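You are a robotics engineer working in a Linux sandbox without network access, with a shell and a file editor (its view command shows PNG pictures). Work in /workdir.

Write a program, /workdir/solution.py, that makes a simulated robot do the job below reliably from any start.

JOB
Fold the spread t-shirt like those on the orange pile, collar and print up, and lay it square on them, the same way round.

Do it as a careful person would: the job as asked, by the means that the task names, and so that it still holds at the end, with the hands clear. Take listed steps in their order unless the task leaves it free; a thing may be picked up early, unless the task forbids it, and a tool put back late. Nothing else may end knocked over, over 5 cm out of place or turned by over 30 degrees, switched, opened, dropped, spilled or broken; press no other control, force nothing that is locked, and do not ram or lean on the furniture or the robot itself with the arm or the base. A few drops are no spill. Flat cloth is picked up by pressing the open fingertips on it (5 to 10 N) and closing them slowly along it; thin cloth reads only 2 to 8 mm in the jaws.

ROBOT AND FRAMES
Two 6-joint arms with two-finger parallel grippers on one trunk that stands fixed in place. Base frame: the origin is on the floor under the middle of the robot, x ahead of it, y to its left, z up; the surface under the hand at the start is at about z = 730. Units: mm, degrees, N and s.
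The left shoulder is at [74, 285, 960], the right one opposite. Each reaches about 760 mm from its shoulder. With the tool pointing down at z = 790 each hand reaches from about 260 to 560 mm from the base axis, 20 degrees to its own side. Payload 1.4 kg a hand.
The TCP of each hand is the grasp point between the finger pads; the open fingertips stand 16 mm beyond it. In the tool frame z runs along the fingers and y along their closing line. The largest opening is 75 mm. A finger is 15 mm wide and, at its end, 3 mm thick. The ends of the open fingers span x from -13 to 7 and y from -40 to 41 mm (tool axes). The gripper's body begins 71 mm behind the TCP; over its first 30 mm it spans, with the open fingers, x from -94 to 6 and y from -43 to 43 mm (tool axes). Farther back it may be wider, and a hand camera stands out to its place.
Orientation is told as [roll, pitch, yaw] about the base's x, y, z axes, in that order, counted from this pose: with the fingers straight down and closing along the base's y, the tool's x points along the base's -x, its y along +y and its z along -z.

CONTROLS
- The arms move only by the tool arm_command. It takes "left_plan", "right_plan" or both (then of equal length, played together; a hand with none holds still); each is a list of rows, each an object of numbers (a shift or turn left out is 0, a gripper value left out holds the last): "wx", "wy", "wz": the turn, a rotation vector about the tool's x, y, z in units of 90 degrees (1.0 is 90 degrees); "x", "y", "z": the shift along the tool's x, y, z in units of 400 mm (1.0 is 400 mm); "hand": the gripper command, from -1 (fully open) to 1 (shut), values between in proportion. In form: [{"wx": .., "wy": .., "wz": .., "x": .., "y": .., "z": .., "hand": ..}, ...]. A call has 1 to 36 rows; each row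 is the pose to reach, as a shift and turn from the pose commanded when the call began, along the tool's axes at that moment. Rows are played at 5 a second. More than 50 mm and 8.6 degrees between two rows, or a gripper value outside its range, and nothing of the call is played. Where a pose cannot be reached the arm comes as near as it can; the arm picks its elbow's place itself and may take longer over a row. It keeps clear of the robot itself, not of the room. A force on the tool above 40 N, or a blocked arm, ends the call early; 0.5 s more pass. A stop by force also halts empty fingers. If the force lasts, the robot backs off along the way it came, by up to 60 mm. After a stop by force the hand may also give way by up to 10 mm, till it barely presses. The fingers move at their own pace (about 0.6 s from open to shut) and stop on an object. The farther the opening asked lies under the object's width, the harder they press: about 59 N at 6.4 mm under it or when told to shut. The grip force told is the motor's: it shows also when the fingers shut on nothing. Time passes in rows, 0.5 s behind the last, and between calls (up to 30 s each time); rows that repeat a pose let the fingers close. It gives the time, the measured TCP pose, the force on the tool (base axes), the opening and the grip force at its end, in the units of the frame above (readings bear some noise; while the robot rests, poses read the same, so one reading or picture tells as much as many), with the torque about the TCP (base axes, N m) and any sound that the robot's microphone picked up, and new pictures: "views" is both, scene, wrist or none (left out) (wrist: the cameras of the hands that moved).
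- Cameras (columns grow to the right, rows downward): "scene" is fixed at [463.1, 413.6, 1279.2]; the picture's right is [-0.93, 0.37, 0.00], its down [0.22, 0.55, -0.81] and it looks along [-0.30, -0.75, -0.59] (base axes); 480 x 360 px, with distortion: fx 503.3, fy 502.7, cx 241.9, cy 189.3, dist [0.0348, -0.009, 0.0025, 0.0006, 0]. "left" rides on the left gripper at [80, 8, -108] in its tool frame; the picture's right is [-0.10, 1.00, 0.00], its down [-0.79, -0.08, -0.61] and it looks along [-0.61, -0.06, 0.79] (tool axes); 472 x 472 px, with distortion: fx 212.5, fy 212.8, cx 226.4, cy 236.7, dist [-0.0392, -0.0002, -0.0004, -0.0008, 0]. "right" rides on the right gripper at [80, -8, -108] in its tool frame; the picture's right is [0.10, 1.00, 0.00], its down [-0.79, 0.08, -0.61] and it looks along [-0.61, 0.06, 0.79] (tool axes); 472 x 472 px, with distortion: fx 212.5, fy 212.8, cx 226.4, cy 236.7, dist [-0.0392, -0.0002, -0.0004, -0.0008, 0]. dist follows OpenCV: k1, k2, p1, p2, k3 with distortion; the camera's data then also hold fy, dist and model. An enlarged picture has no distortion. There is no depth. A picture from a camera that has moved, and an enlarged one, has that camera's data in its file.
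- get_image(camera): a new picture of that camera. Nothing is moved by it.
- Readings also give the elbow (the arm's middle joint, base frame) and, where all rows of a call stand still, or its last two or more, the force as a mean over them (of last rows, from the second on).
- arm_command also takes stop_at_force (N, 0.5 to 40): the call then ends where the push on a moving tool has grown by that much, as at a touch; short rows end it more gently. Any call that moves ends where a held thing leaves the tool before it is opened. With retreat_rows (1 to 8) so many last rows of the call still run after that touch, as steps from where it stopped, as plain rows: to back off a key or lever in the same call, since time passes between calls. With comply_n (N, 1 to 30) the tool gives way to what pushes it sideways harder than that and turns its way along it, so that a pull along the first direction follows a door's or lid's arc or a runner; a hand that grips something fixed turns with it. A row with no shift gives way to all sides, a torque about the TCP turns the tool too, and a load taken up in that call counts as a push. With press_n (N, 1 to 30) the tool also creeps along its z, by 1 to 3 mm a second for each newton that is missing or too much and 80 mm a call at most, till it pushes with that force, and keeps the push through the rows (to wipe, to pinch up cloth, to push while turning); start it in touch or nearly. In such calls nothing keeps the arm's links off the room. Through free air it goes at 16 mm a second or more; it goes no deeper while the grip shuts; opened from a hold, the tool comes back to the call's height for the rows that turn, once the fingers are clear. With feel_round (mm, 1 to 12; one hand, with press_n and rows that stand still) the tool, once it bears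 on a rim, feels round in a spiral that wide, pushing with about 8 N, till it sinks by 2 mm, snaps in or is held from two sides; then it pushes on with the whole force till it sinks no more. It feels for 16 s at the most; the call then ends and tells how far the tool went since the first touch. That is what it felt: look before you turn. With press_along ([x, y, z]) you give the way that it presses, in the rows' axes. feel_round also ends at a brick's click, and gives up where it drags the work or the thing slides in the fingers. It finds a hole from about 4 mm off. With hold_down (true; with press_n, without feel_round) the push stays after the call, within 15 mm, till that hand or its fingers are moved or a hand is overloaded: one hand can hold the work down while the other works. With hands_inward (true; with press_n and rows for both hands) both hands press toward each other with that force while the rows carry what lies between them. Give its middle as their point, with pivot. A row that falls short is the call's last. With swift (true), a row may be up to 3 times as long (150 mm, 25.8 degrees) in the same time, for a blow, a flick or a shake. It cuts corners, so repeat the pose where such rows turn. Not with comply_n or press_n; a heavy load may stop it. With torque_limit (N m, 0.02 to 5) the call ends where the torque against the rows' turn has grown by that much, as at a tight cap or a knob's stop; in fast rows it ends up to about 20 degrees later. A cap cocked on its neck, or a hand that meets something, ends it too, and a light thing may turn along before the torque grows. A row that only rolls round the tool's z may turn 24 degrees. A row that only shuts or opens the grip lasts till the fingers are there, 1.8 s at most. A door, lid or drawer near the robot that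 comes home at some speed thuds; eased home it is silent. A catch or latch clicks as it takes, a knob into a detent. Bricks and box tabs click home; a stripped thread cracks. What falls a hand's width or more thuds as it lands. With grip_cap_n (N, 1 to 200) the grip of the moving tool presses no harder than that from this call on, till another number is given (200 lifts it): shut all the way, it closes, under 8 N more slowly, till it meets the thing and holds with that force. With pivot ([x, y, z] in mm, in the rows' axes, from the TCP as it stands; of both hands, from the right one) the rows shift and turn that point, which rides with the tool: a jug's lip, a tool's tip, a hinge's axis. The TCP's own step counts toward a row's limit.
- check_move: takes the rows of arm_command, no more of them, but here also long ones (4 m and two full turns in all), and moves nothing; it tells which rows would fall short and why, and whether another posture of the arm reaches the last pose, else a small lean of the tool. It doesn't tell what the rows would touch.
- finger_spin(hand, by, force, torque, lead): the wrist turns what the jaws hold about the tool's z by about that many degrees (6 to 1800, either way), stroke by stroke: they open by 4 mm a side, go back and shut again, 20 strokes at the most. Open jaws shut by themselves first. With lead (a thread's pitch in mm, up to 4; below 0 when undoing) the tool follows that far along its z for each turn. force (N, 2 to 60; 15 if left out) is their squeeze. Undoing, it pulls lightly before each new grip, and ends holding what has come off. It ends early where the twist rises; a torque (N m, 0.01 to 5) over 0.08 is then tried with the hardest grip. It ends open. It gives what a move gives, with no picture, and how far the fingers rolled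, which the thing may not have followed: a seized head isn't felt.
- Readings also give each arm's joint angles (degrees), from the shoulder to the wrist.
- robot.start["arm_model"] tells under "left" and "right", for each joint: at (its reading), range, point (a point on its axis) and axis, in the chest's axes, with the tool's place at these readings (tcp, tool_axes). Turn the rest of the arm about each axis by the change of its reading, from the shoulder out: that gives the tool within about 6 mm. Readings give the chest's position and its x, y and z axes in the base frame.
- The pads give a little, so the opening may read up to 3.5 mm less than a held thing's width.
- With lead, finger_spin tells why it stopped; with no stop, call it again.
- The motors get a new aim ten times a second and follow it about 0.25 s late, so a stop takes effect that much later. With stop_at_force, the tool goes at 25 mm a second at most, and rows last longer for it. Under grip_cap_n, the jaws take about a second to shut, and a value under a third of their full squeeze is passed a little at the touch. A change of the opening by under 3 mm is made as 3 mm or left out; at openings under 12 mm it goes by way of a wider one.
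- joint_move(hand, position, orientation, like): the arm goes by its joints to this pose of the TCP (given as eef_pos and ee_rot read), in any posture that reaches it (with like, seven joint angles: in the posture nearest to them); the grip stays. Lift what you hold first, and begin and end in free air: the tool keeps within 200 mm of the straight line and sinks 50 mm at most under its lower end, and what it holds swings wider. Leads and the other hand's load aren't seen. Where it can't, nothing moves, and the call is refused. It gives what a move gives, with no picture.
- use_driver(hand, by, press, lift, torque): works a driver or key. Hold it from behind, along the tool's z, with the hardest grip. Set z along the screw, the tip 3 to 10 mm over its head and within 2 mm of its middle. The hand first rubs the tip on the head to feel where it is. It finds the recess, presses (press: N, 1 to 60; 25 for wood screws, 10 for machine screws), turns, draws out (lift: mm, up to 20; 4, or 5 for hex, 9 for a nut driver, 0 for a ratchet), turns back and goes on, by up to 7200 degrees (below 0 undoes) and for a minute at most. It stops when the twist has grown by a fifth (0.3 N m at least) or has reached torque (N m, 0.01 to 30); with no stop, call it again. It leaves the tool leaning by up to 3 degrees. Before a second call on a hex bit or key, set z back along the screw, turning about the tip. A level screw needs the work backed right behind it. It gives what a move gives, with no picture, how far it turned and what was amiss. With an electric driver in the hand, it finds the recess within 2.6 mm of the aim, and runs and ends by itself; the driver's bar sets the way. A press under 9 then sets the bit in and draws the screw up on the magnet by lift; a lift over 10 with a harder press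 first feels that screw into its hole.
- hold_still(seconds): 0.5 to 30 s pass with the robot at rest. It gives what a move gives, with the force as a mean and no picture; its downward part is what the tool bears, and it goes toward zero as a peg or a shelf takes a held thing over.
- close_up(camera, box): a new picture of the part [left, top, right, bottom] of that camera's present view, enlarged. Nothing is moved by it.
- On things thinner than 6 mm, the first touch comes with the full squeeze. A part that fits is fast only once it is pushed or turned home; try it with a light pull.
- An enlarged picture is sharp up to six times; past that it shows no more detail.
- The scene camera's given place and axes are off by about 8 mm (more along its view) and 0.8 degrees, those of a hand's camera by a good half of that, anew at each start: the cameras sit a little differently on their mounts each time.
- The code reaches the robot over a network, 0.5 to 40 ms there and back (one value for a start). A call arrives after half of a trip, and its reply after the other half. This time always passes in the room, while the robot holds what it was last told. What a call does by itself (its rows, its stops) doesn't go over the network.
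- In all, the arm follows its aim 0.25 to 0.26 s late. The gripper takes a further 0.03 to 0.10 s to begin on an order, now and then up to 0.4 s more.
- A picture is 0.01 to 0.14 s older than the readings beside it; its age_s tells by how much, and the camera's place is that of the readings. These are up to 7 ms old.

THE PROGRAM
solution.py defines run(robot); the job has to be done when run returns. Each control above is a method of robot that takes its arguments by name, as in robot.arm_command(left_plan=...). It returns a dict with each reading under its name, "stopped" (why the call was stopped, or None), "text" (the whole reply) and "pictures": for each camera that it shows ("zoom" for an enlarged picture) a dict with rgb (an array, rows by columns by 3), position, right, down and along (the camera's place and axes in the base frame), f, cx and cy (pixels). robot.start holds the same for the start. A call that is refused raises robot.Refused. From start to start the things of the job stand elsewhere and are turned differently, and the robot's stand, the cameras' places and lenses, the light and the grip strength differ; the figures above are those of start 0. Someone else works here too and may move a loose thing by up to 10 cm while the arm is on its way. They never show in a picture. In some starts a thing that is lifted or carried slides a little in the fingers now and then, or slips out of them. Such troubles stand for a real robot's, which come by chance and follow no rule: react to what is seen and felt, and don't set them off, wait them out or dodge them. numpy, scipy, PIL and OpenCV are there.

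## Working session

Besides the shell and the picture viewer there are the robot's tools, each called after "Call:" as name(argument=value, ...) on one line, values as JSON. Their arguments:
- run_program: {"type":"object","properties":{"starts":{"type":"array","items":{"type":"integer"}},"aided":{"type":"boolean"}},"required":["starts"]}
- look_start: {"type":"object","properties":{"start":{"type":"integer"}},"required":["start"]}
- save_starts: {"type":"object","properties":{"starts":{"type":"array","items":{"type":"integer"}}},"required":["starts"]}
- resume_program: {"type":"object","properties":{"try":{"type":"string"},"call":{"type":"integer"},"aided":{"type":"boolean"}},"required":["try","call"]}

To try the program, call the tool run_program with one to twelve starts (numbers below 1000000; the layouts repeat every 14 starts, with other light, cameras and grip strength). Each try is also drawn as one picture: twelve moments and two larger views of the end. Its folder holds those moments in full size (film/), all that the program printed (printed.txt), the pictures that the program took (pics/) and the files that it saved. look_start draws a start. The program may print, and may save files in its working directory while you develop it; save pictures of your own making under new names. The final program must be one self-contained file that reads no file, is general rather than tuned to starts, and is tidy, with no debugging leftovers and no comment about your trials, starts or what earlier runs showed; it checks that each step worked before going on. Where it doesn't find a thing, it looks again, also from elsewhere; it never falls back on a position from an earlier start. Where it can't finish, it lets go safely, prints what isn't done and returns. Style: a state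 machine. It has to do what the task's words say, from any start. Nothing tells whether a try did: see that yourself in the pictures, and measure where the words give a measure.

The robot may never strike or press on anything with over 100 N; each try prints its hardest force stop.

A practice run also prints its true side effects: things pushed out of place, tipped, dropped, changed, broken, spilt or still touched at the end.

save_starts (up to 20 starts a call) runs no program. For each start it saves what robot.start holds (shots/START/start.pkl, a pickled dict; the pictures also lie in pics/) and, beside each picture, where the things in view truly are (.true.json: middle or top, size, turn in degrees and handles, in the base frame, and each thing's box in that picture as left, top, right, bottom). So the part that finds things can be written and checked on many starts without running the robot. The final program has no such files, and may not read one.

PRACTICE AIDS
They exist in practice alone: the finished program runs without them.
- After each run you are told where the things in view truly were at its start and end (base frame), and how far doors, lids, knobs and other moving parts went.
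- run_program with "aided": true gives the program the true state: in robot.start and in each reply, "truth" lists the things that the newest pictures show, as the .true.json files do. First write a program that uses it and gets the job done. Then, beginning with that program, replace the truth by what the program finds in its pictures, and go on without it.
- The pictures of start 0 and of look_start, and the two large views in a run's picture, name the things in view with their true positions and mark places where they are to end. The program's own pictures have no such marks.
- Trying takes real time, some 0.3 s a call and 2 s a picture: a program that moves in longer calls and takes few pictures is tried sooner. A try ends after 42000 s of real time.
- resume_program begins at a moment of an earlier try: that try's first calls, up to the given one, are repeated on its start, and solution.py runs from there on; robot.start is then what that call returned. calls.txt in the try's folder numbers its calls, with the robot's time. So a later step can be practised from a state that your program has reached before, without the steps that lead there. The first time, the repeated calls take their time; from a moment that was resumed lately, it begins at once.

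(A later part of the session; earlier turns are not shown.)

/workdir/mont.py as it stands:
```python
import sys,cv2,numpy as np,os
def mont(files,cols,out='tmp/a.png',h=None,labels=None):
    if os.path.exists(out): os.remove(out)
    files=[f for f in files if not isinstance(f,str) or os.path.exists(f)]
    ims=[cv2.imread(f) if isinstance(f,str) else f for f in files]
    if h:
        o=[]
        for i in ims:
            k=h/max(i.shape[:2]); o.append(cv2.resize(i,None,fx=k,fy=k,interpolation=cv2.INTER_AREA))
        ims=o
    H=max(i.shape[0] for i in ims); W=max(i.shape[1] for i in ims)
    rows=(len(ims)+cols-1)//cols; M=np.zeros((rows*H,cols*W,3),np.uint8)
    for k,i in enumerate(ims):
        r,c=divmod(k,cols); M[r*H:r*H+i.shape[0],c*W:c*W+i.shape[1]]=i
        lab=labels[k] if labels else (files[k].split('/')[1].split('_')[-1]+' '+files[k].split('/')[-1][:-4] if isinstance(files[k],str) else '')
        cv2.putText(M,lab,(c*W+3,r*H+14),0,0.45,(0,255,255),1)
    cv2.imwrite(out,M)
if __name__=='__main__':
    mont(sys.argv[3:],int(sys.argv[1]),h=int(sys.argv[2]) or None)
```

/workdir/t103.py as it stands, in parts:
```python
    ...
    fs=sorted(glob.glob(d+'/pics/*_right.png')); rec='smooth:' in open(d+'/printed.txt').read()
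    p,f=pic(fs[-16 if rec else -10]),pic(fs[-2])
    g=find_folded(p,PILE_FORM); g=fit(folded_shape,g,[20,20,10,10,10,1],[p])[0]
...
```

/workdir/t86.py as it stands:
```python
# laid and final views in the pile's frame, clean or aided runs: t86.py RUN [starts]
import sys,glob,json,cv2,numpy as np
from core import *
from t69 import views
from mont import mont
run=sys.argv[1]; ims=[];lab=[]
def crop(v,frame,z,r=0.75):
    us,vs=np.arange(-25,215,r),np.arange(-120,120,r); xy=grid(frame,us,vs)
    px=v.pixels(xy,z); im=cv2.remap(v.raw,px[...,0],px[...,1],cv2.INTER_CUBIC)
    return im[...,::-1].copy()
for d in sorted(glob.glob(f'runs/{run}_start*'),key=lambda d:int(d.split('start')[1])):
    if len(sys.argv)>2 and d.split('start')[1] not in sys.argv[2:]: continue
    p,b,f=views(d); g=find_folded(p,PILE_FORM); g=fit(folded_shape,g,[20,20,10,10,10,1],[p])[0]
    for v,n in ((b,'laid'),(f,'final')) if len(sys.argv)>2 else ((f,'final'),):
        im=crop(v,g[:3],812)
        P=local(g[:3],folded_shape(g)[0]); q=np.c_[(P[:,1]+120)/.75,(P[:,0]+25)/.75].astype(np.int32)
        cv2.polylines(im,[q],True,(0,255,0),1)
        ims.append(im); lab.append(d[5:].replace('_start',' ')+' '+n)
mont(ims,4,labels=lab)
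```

View /workdir/tmp/a.png

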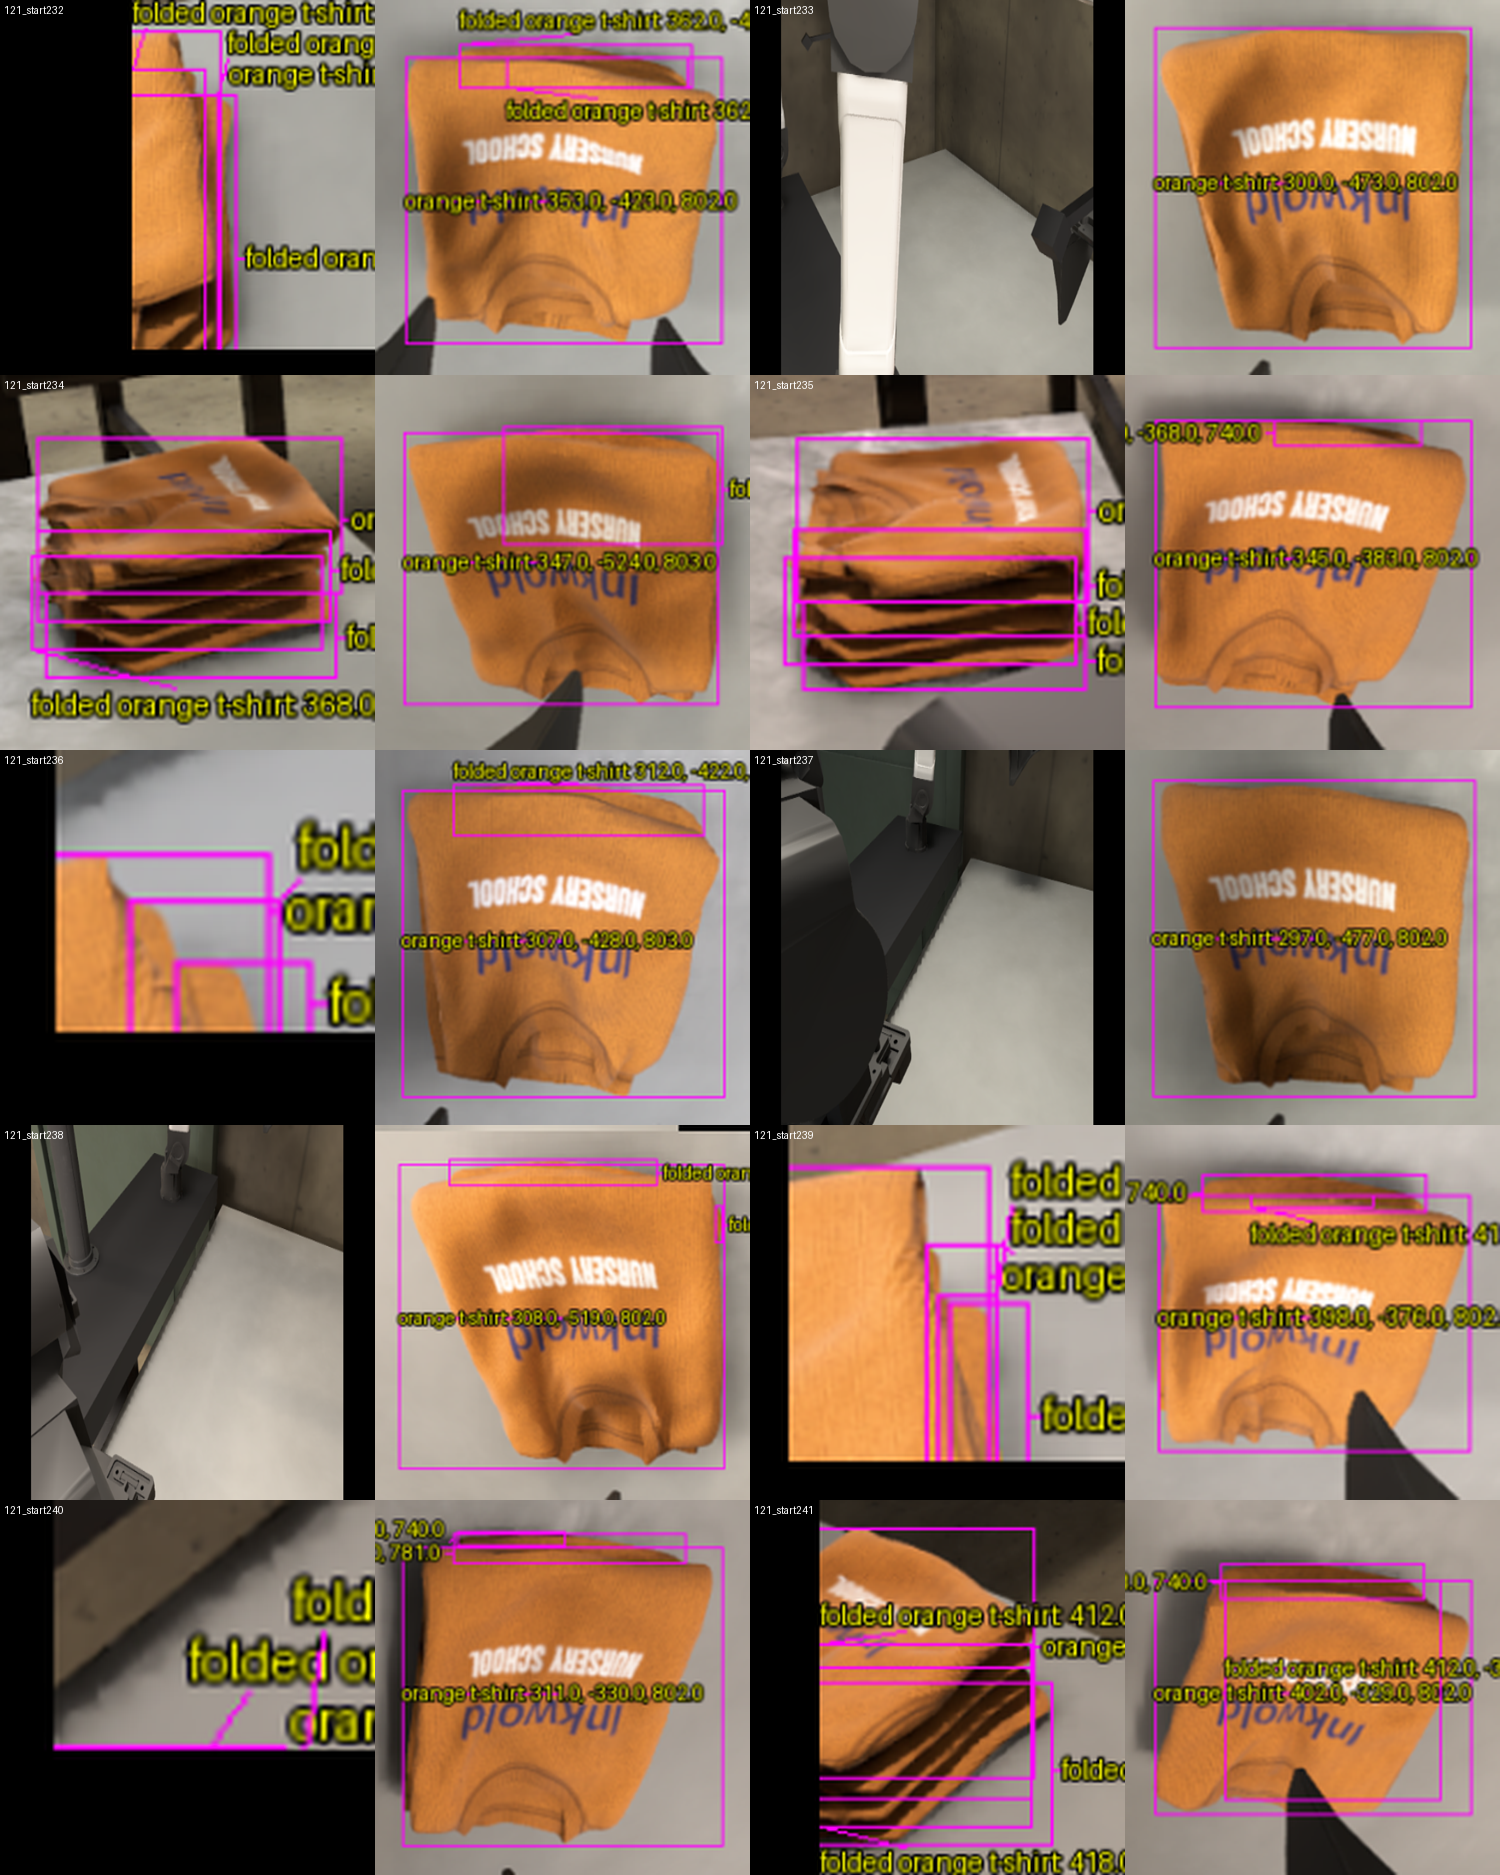

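```bash
cd /workdir; sed -i 's/-16 if rec/-15 if rec/' t103.py; python t103.py 121 241 239 | tail -1
```

```text
241 print turn 7 print side 4 pile [  1. 194. -87.  85.] extremes over pile (collar, fold, near, far) [-3.  3.  5. 24.] size diff [ 0. 29.] mean width 188.0 166.0
```

View /workdir/tmp/a.png

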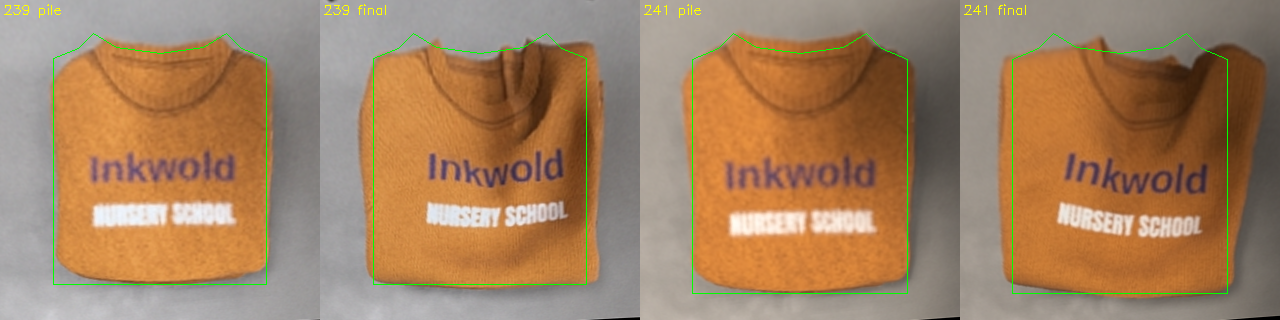

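```bash
cd /workdir; cmp solution.py tmp/sol_121.py && echo same
```

```text
same
```

Call:
run_program(starts=[242,243,244,245,246,247,248,249])

```text
start 242: the program ran to its end; ended at 228 s after 192 calls; force stops 0; side effects: none; picture: runs/122_start242/film.png
truly, at the start (base frame, mm): orange t-shirt middle [416.0, -57.0, 732.0], its own corners (two of the hem, then the upper outer ends) [[636.0, -185.0, 732.0], [604.0, 115.0, 733.0], [291.0, 162.0, 733.0], [340.0, -296.0, 733.0]], the middle of its top edge [237.0, -76.0, 732.0], 100% lying open; folded orange t-shirt middle [312.0, -471.0, 781.0], turned -90.0 degrees; folded orange t-shirt middle [318.0, -473.0, 760.0], turned -89.0 degrees; folded orange t-shirt middle [312.0, -468.0, 740.0], turned -91.0 degrees
truly, at the end (base frame, mm): orange t-shirt middle [311.0, -476.0, 802.0], its own corners (two of the hem, then the upper outer ends) [[416.0, -474.0, 800.0], [401.0, -518.0, 798.0], [328.0, -439.0, 813.0], [340.0, -483.0, 797.0]], the middle of its top edge [393.0, -487.0, 797.0], 29% lying open; folded orange t-shirt middle [312.0, -472.0, 781.0], turned -90.0 degrees; folded orange t-shirt middle [318.0, -473.0, 760.0], turned -89.0 degrees; folded orange t-shirt middle [312.0, -468.0, 740.0], turned -91.0 degrees
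Done: the shirt lies on the pile, its size off by 10 mm and its edges by up to 14 mm

start 243: the program ran to its end; ended at 219 s after 176 calls; force stops 0; side effects: none; picture: runs/122_start243/film.png
truly, at the start (base frame, mm): orange t-shirt middle [509.0, 101.0, 732.0], its own corners (two of the hem, then the upper outer ends) [[728.0, -29.0, 732.0], [699.0, 271.0, 732.0], [386.0, 321.0, 733.0], [431.0, -138.0, 733.0]], the middle of its top edge [330.0, 84.0, 732.0], 100% lying open; folded orange t-shirt middle [412.0, -371.0, 781.0], turned -90.0 degrees; folded orange t-shirt middle [418.0, -373.0, 760.0], turned -89.0 degrees; folded orange t-shirt middle [412.0, -368.0, 740.0], turned -91.0 degrees
truly, at the end (base frame, mm): orange t-shirt middle [392.0, -372.0, 802.0], its own corners (two of the hem, then the upper outer ends) [[491.0, -343.0, 803.0], [478.0, -407.0, 797.0], [431.0, -337.0, 810.0], [389.0, -375.0, 796.0]], the middle of its top edge [482.0, -378.0, 797.0], 28% lying open; folded orange t-shirt middle [412.0, -371.0, 781.0], turned -90.0 degrees; folded orange t-shirt middle [418.0, -373.0, 760.0], turned -89.0 degrees; folded orange t-shirt middle [412.0, -368.0, 740.0], turned -91.0 degrees
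Done: the shirt lies on the pile, its size off by 8 mm and its edges by up to 11 mm

start 244: the program ran to its end; ended at 233 s after 193 calls; force stops 0; side effects: none; picture: runs/122_start244/film.png
truly, at the start (base frame, mm): orange t-shirt middle [501.0, 123.0, 732.0], its own corners (two of the hem, then the upper outer ends) [[678.0, -60.0, 732.0], [729.0, 237.0, 732.0], [440.0, 366.0, 733.0], [363.0, -87.0, 733.0]], the middle of its top edge [324.0, 153.0, 732.0], 100% lying open; folded orange t-shirt middle [412.0, -321.0, 781.0], turned -90.0 degrees; folded orange t-shirt middle [418.0, -323.0, 760.0], turned -89.0 degrees; folded orange t-shirt middle [412.0, -318.0, 740.0], turned -91.0 degrees
truly, at the end (base frame, mm): orange t-shirt middle [399.0, -330.0, 802.0], its own corners (two of the hem, then the upper outer ends) [[496.0, -328.0, 800.0], [494.0, -356.0, 797.0], [424.0, -274.0, 809.0], [411.0, -352.0, 796.0]], the middle of its top edge [482.0, -334.0, 799.0], 28% lying open; folded orange t-shirt middle [413.0, -324.0, 781.0], turned -91.0 degrees; folded orange t-shirt middle [419.0, -326.0, 760.0], turned -90.0 degrees; folded orange t-shirt middle [413.0, -320.0, 740.0], turned -93.0 degrees
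Done: the shirt lies on the pile, its size off by 4 mm and its edges by up to 6 mm

start 245: the program ran to its end; ended at 232 s after 177 calls; force stops 0; side effects: none; picture: runs/122_start245/film.png
truly, at the start (base frame, mm): orange t-shirt middle [429.0, 78.0, 732.0], its own corners (two of the hem, then the upper outer ends) [[627.0, -81.0, 732.0], [641.0, 219.0, 732.0], [338.0, 312.0, 733.0], [318.0, -148.0, 733.0]], the middle of its top edge [249.0, 86.0, 732.0], 100% lying open; folded orange t-shirt middle [312.0, -371.0, 781.0], turned -90.0 degrees; folded orange t-shirt middle [318.0, -373.0, 760.0], turned -89.0 degrees; folded orange t-shirt middle [312.0, -368.0, 740.0], turned -91.0 degrees
truly, at the end (base frame, mm): orange t-shirt middle [304.0, -376.0, 802.0], its own corners (two of the hem, then the upper outer ends) [[391.0, -365.0, 801.0], [397.0, -414.0, 798.0], [330.0, -337.0, 813.0], [334.0, -379.0, 803.0]], the middle of its top edge [389.0, -377.0, 808.0], 28% lying open; folded orange t-shirt middle [312.0, -371.0, 781.0], turned -90.0 degrees; folded orange t-shirt middle [318.0, -373.0, 760.0], turned -89.0 degrees; folded orange t-shirt middle [312.0, -368.0, 740.0], turned -91.0 degrees
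Done: the shirt lies on the pile, its size off by 16 mm and its edges by up to 13 mm

start 246: the program ran to its end; ended at 262 s after 222 calls; force stops 0; side effects: none; picture: runs/122_start246/film.png
truly, at the start (base frame, mm): orange t-shirt middle [467.0, -4.0, 732.0], its own corners (two of the hem, then the upper outer ends) [[635.0, -195.0, 732.0], [700.0, 99.0, 732.0], [418.0, 242.0, 733.0], [319.0, -207.0, 733.0]], the middle of its top edge [291.0, 35.0, 732.0], 100% lying open; folded orange t-shirt middle [362.0, -421.0, 781.0], turned -90.0 degrees; folded orange t-shirt middle [368.0, -423.0, 760.0], turned -89.0 degrees; folded orange t-shirt middle [362.0, -418.0, 740.0], turned -91.0 degrees
truly, at the end (base frame, mm): orange t-shirt middle [349.0, -429.0, 802.0], its own corners (two of the hem, then the upper outer ends) [[455.0, -420.0, 802.0], [437.0, -459.0, 799.0], [397.0, -401.0, 802.0], [325.0, -398.0, 800.0]], the middle of its top edge [430.0, -432.0, 800.0], 29% lying open; folded orange t-shirt middle [362.0, -422.0, 781.0], turned -90.0 degrees; folded orange t-shirt middle [368.0, -424.0, 760.0], turned -89.0 degrees; folded orange t-shirt middle [362.0, -418.0, 740.0], turned -92.0 degrees
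flip: stopped in row 7 (left hand): the held thing left the tool; the commanded pose is now the measured one
Done: the shirt lies on the pile, its size off by 9 mm and its edges by up to 17 mm

start 247: the program ran to its end; ended at 220 s after 177 calls; force stops 0; side effects: none; picture: runs/122_start247/film.png
truly, at the start (base frame, mm): orange t-shirt middle [432.0, -45.0, 732.0], its own corners (two of the hem, then the upper outer ends) [[616.0, -221.0, 732.0], [655.0, 78.0, 733.0], [362.0, 197.0, 733.0], [302.0, -260.0, 733.0]], the middle of its top edge [254.0, -21.0, 732.0], 100% lying open; folded orange t-shirt middle [312.0, -471.0, 781.0], turned -90.0 degrees; folded orange t-shirt middle [318.0, -473.0, 760.0], turned -89.0 degrees; folded orange t-shirt middle [312.0, -468.0, 740.0], turned -91.0 degrees
truly, at the end (base frame, mm): orange t-shirt middle [298.0, -474.0, 802.0], its own corners (two of the hem, then the upper outer ends) [[390.0, -455.0, 801.0], [383.0, -492.0, 798.0], [339.0, -433.0, 808.0], [325.0, -477.0, 804.0]], the middle of its top edge [385.0, -481.0, 797.0], 28% lying open; folded orange t-shirt middle [312.0, -472.0, 781.0], turned -90.0 degrees; folded orange t-shirt middle [318.0, -473.0, 760.0], turned -89.0 degrees; folded orange t-shirt middle [312.0, -468.0, 740.0], turned -91.0 degrees
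Done: the shirt lies on the pile, its size off by 10 mm and its edges by up to 11 mm

start 248: the program ran to its end; ended at 228 s after 179 calls; force stops 0; side effects: none; picture: runs/122_start248/film.png
truly, at the start (base frame, mm): orange t-shirt middle [481.0, -89.0, 732.0], its own corners (two of the hem, then the upper outer ends) [[695.0, -227.0, 732.0], [677.0, 73.0, 732.0], [366.0, 134.0, 733.0], [394.0, -325.0, 733.0]], the middle of its top edge [301.0, -100.0, 732.0], 100% lying open; folded orange t-shirt middle [362.0, -521.0, 781.0], turned -90.0 degrees; folded orange t-shirt middle [369.0, -523.0, 760.0], turned -89.0 degrees; folded orange t-shirt middle [363.0, -518.0, 740.0], turned -91.0 degrees
truly, at the end (base frame, mm): orange t-shirt middle [355.0, -527.0, 802.0], its own corners (two of the hem, then the upper outer ends) [[454.0, -514.0, 801.0], [443.0, -549.0, 797.0], [400.0, -499.0, 805.0], [388.0, -524.0, 796.0]], the middle of its top edge [435.0, -531.0, 797.0], 29% lying open; folded orange t-shirt middle [362.0, -522.0, 781.0], turned -90.0 degrees; folded orange t-shirt middle [368.0, -523.0, 760.0], turned -89.0 degrees; folded orange t-shirt middle [362.0, -518.0, 740.0], turned -91.0 degrees
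Done: the shirt lies on the pile, its size off by 15 mm and its edges by up to 14 mm

start 249: the program ran to its end; ended at 265 s after 215 calls; force stops 0; side effects: none; picture: runs/122_start249/film.png
truly, at the start (base frame, mm): orange t-shirt middle [479.0, 92.0, 732.0], its own corners (two of the hem, then the upper outer ends) [[618.0, -120.0, 732.0], [723.0, 162.0, 732.0], [465.0, 344.0, 733.0], [303.0, -88.0, 733.0]], the middle of its top edge [310.0, 156.0, 732.0], 100% lying open; folded orange t-shirt middle [362.0, -371.0, 781.0], turned -90.0 degrees; folded orange t-shirt middle [368.0, -373.0, 760.0], turned -89.0 degrees; folded orange t-shirt middle [362.0, -368.0, 740.0], turned -91.0 degrees
truly, at the end (base frame, mm): orange t-shirt middle [356.0, -374.0, 802.0], its own corners (two of the hem, then the upper outer ends) [[446.0, -342.0, 806.0], [440.0, -402.0, 799.0], [401.0, -336.0, 806.0], [399.0, -382.0, 796.0]], the middle of its top edge [441.0, -375.0, 797.0], 28% lying open; folded orange t-shirt middle [362.0, -371.0, 781.0], turned -90.0 degrees; folded orange t-shirt middle [368.0, -373.0, 760.0], turned -89.0 degrees; folded orange t-shirt middle [362.0, -368.0, 740.0], turned -91.0 degrees
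flip: stopped in row 7 (left hand): the held thing left the tool; the commanded pose is now the measured one
Done: the shirt lies on the pile, its size off by 11 mm and its edges by up to 11 mm
```

```bash
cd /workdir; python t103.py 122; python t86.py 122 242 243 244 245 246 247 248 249
```

```text
242 print turn 7 print side -0 pile [  0. 192. -87.  87.] extremes over pile (collar, fold, near, far) [25.  0.  8. 12.] size diff [25. 20.] mean width 181.0 166.0
243 print turn 2 print side -4 pile [  2. 191. -85.  84.] extremes over pile (collar, fold, near, far) [-8.  9. 11. 10.] size diff [ 1. 21.] mean width 174.0 165.0
244 print turn -2 print side 8 pile [ -2. 196. -90.  88.] extremes over pile (collar, fold, near, far) [ 1.  3. -0. 11.] size diff [ 4. 11.] mean width 176.0 172.0
245 print turn -2 print side 5 pile [  6. 188. -84.  83.] extremes over pile (collar, fold, near, far) [ 2. -2. 13. 10.] size diff [ 0. 23.] mean width 180.0 163.0
246 print turn 3 print side 3 pile [  4. 188. -85.  82.] extremes over pile (collar, fold, near, far) [ 9.  5.  3. 20.] size diff [14. 23.] mean width 174.0 162.0
247 print turn 0 print side 4 pile [  5. 187. -84.  82.] extremes over pile (collar, fold, near, far) [-4.  5. 12.  4.] size diff [ 1. 16.] mean width 172.0 161.0
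248 print turn 3 print side -1 pile [  5. 188. -84.  81.] extremes over pile (collar, fold, near, far) [13. -1. 14. 16.] size diff [12. 30.] mean width 182.0 162.0
249 print turn -0 print side 3 pile [  3. 191. -86.  85.] extremes over pile (collar, fold, near, far) [ 6. -2. 15.  6.] size diff [ 4. 21.] mean width 181.0 166.0Traceback (most recent call last):
  File "/workdir/t103.py", line 22, in <module>
    mont(ims,4,labels=lab)
    ~~~~^^^^^^^^^^^^^^^^^^
  File "/workdir/mont.py", line 11, in mont
    H=max(i.shape[0] for i in ims); W=max(i.shape[1] for i in ims)
ValueError: max() iterable argument is empty
```

View /workdir/tmp/a.png

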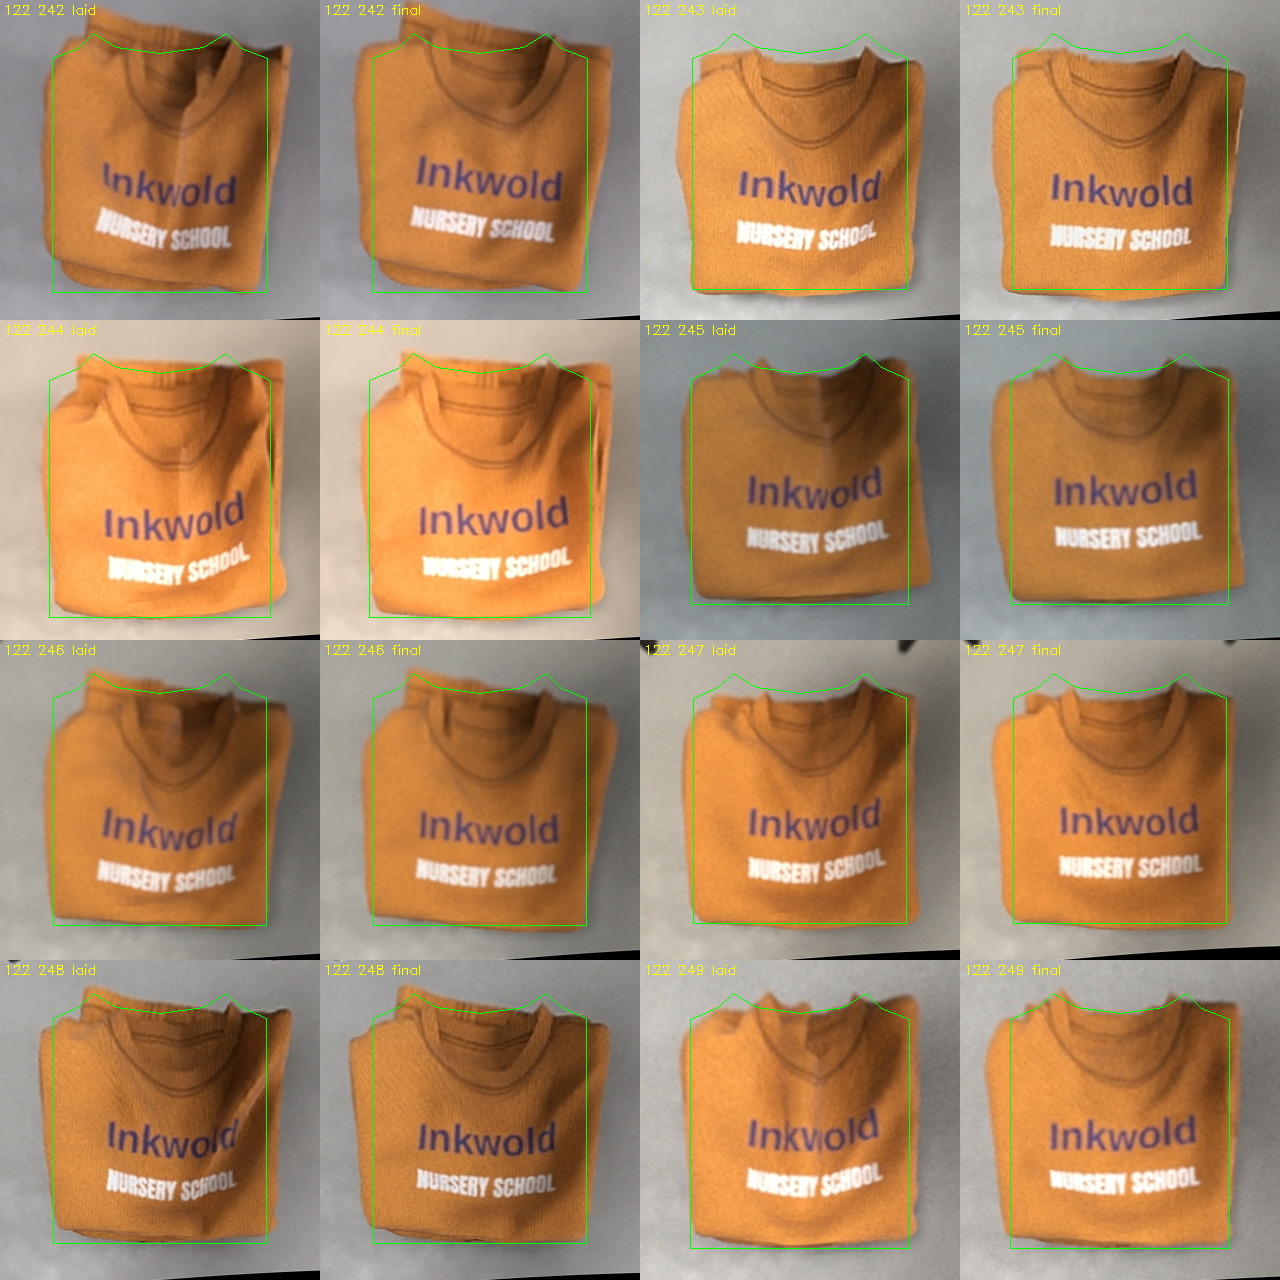

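```bash
cd /workdir; cmp solution.py tmp/sol_121.py && echo "same as tested"; grep -n "^import\|^from" solution.py; grep -nE "open\(|pickle|truth|note" solution.py
```

```text
same as tested
21:from collections import namedtuple
23:import cv2
24:import numpy as np
25:from scipy.spatial.transform import Rotation
```

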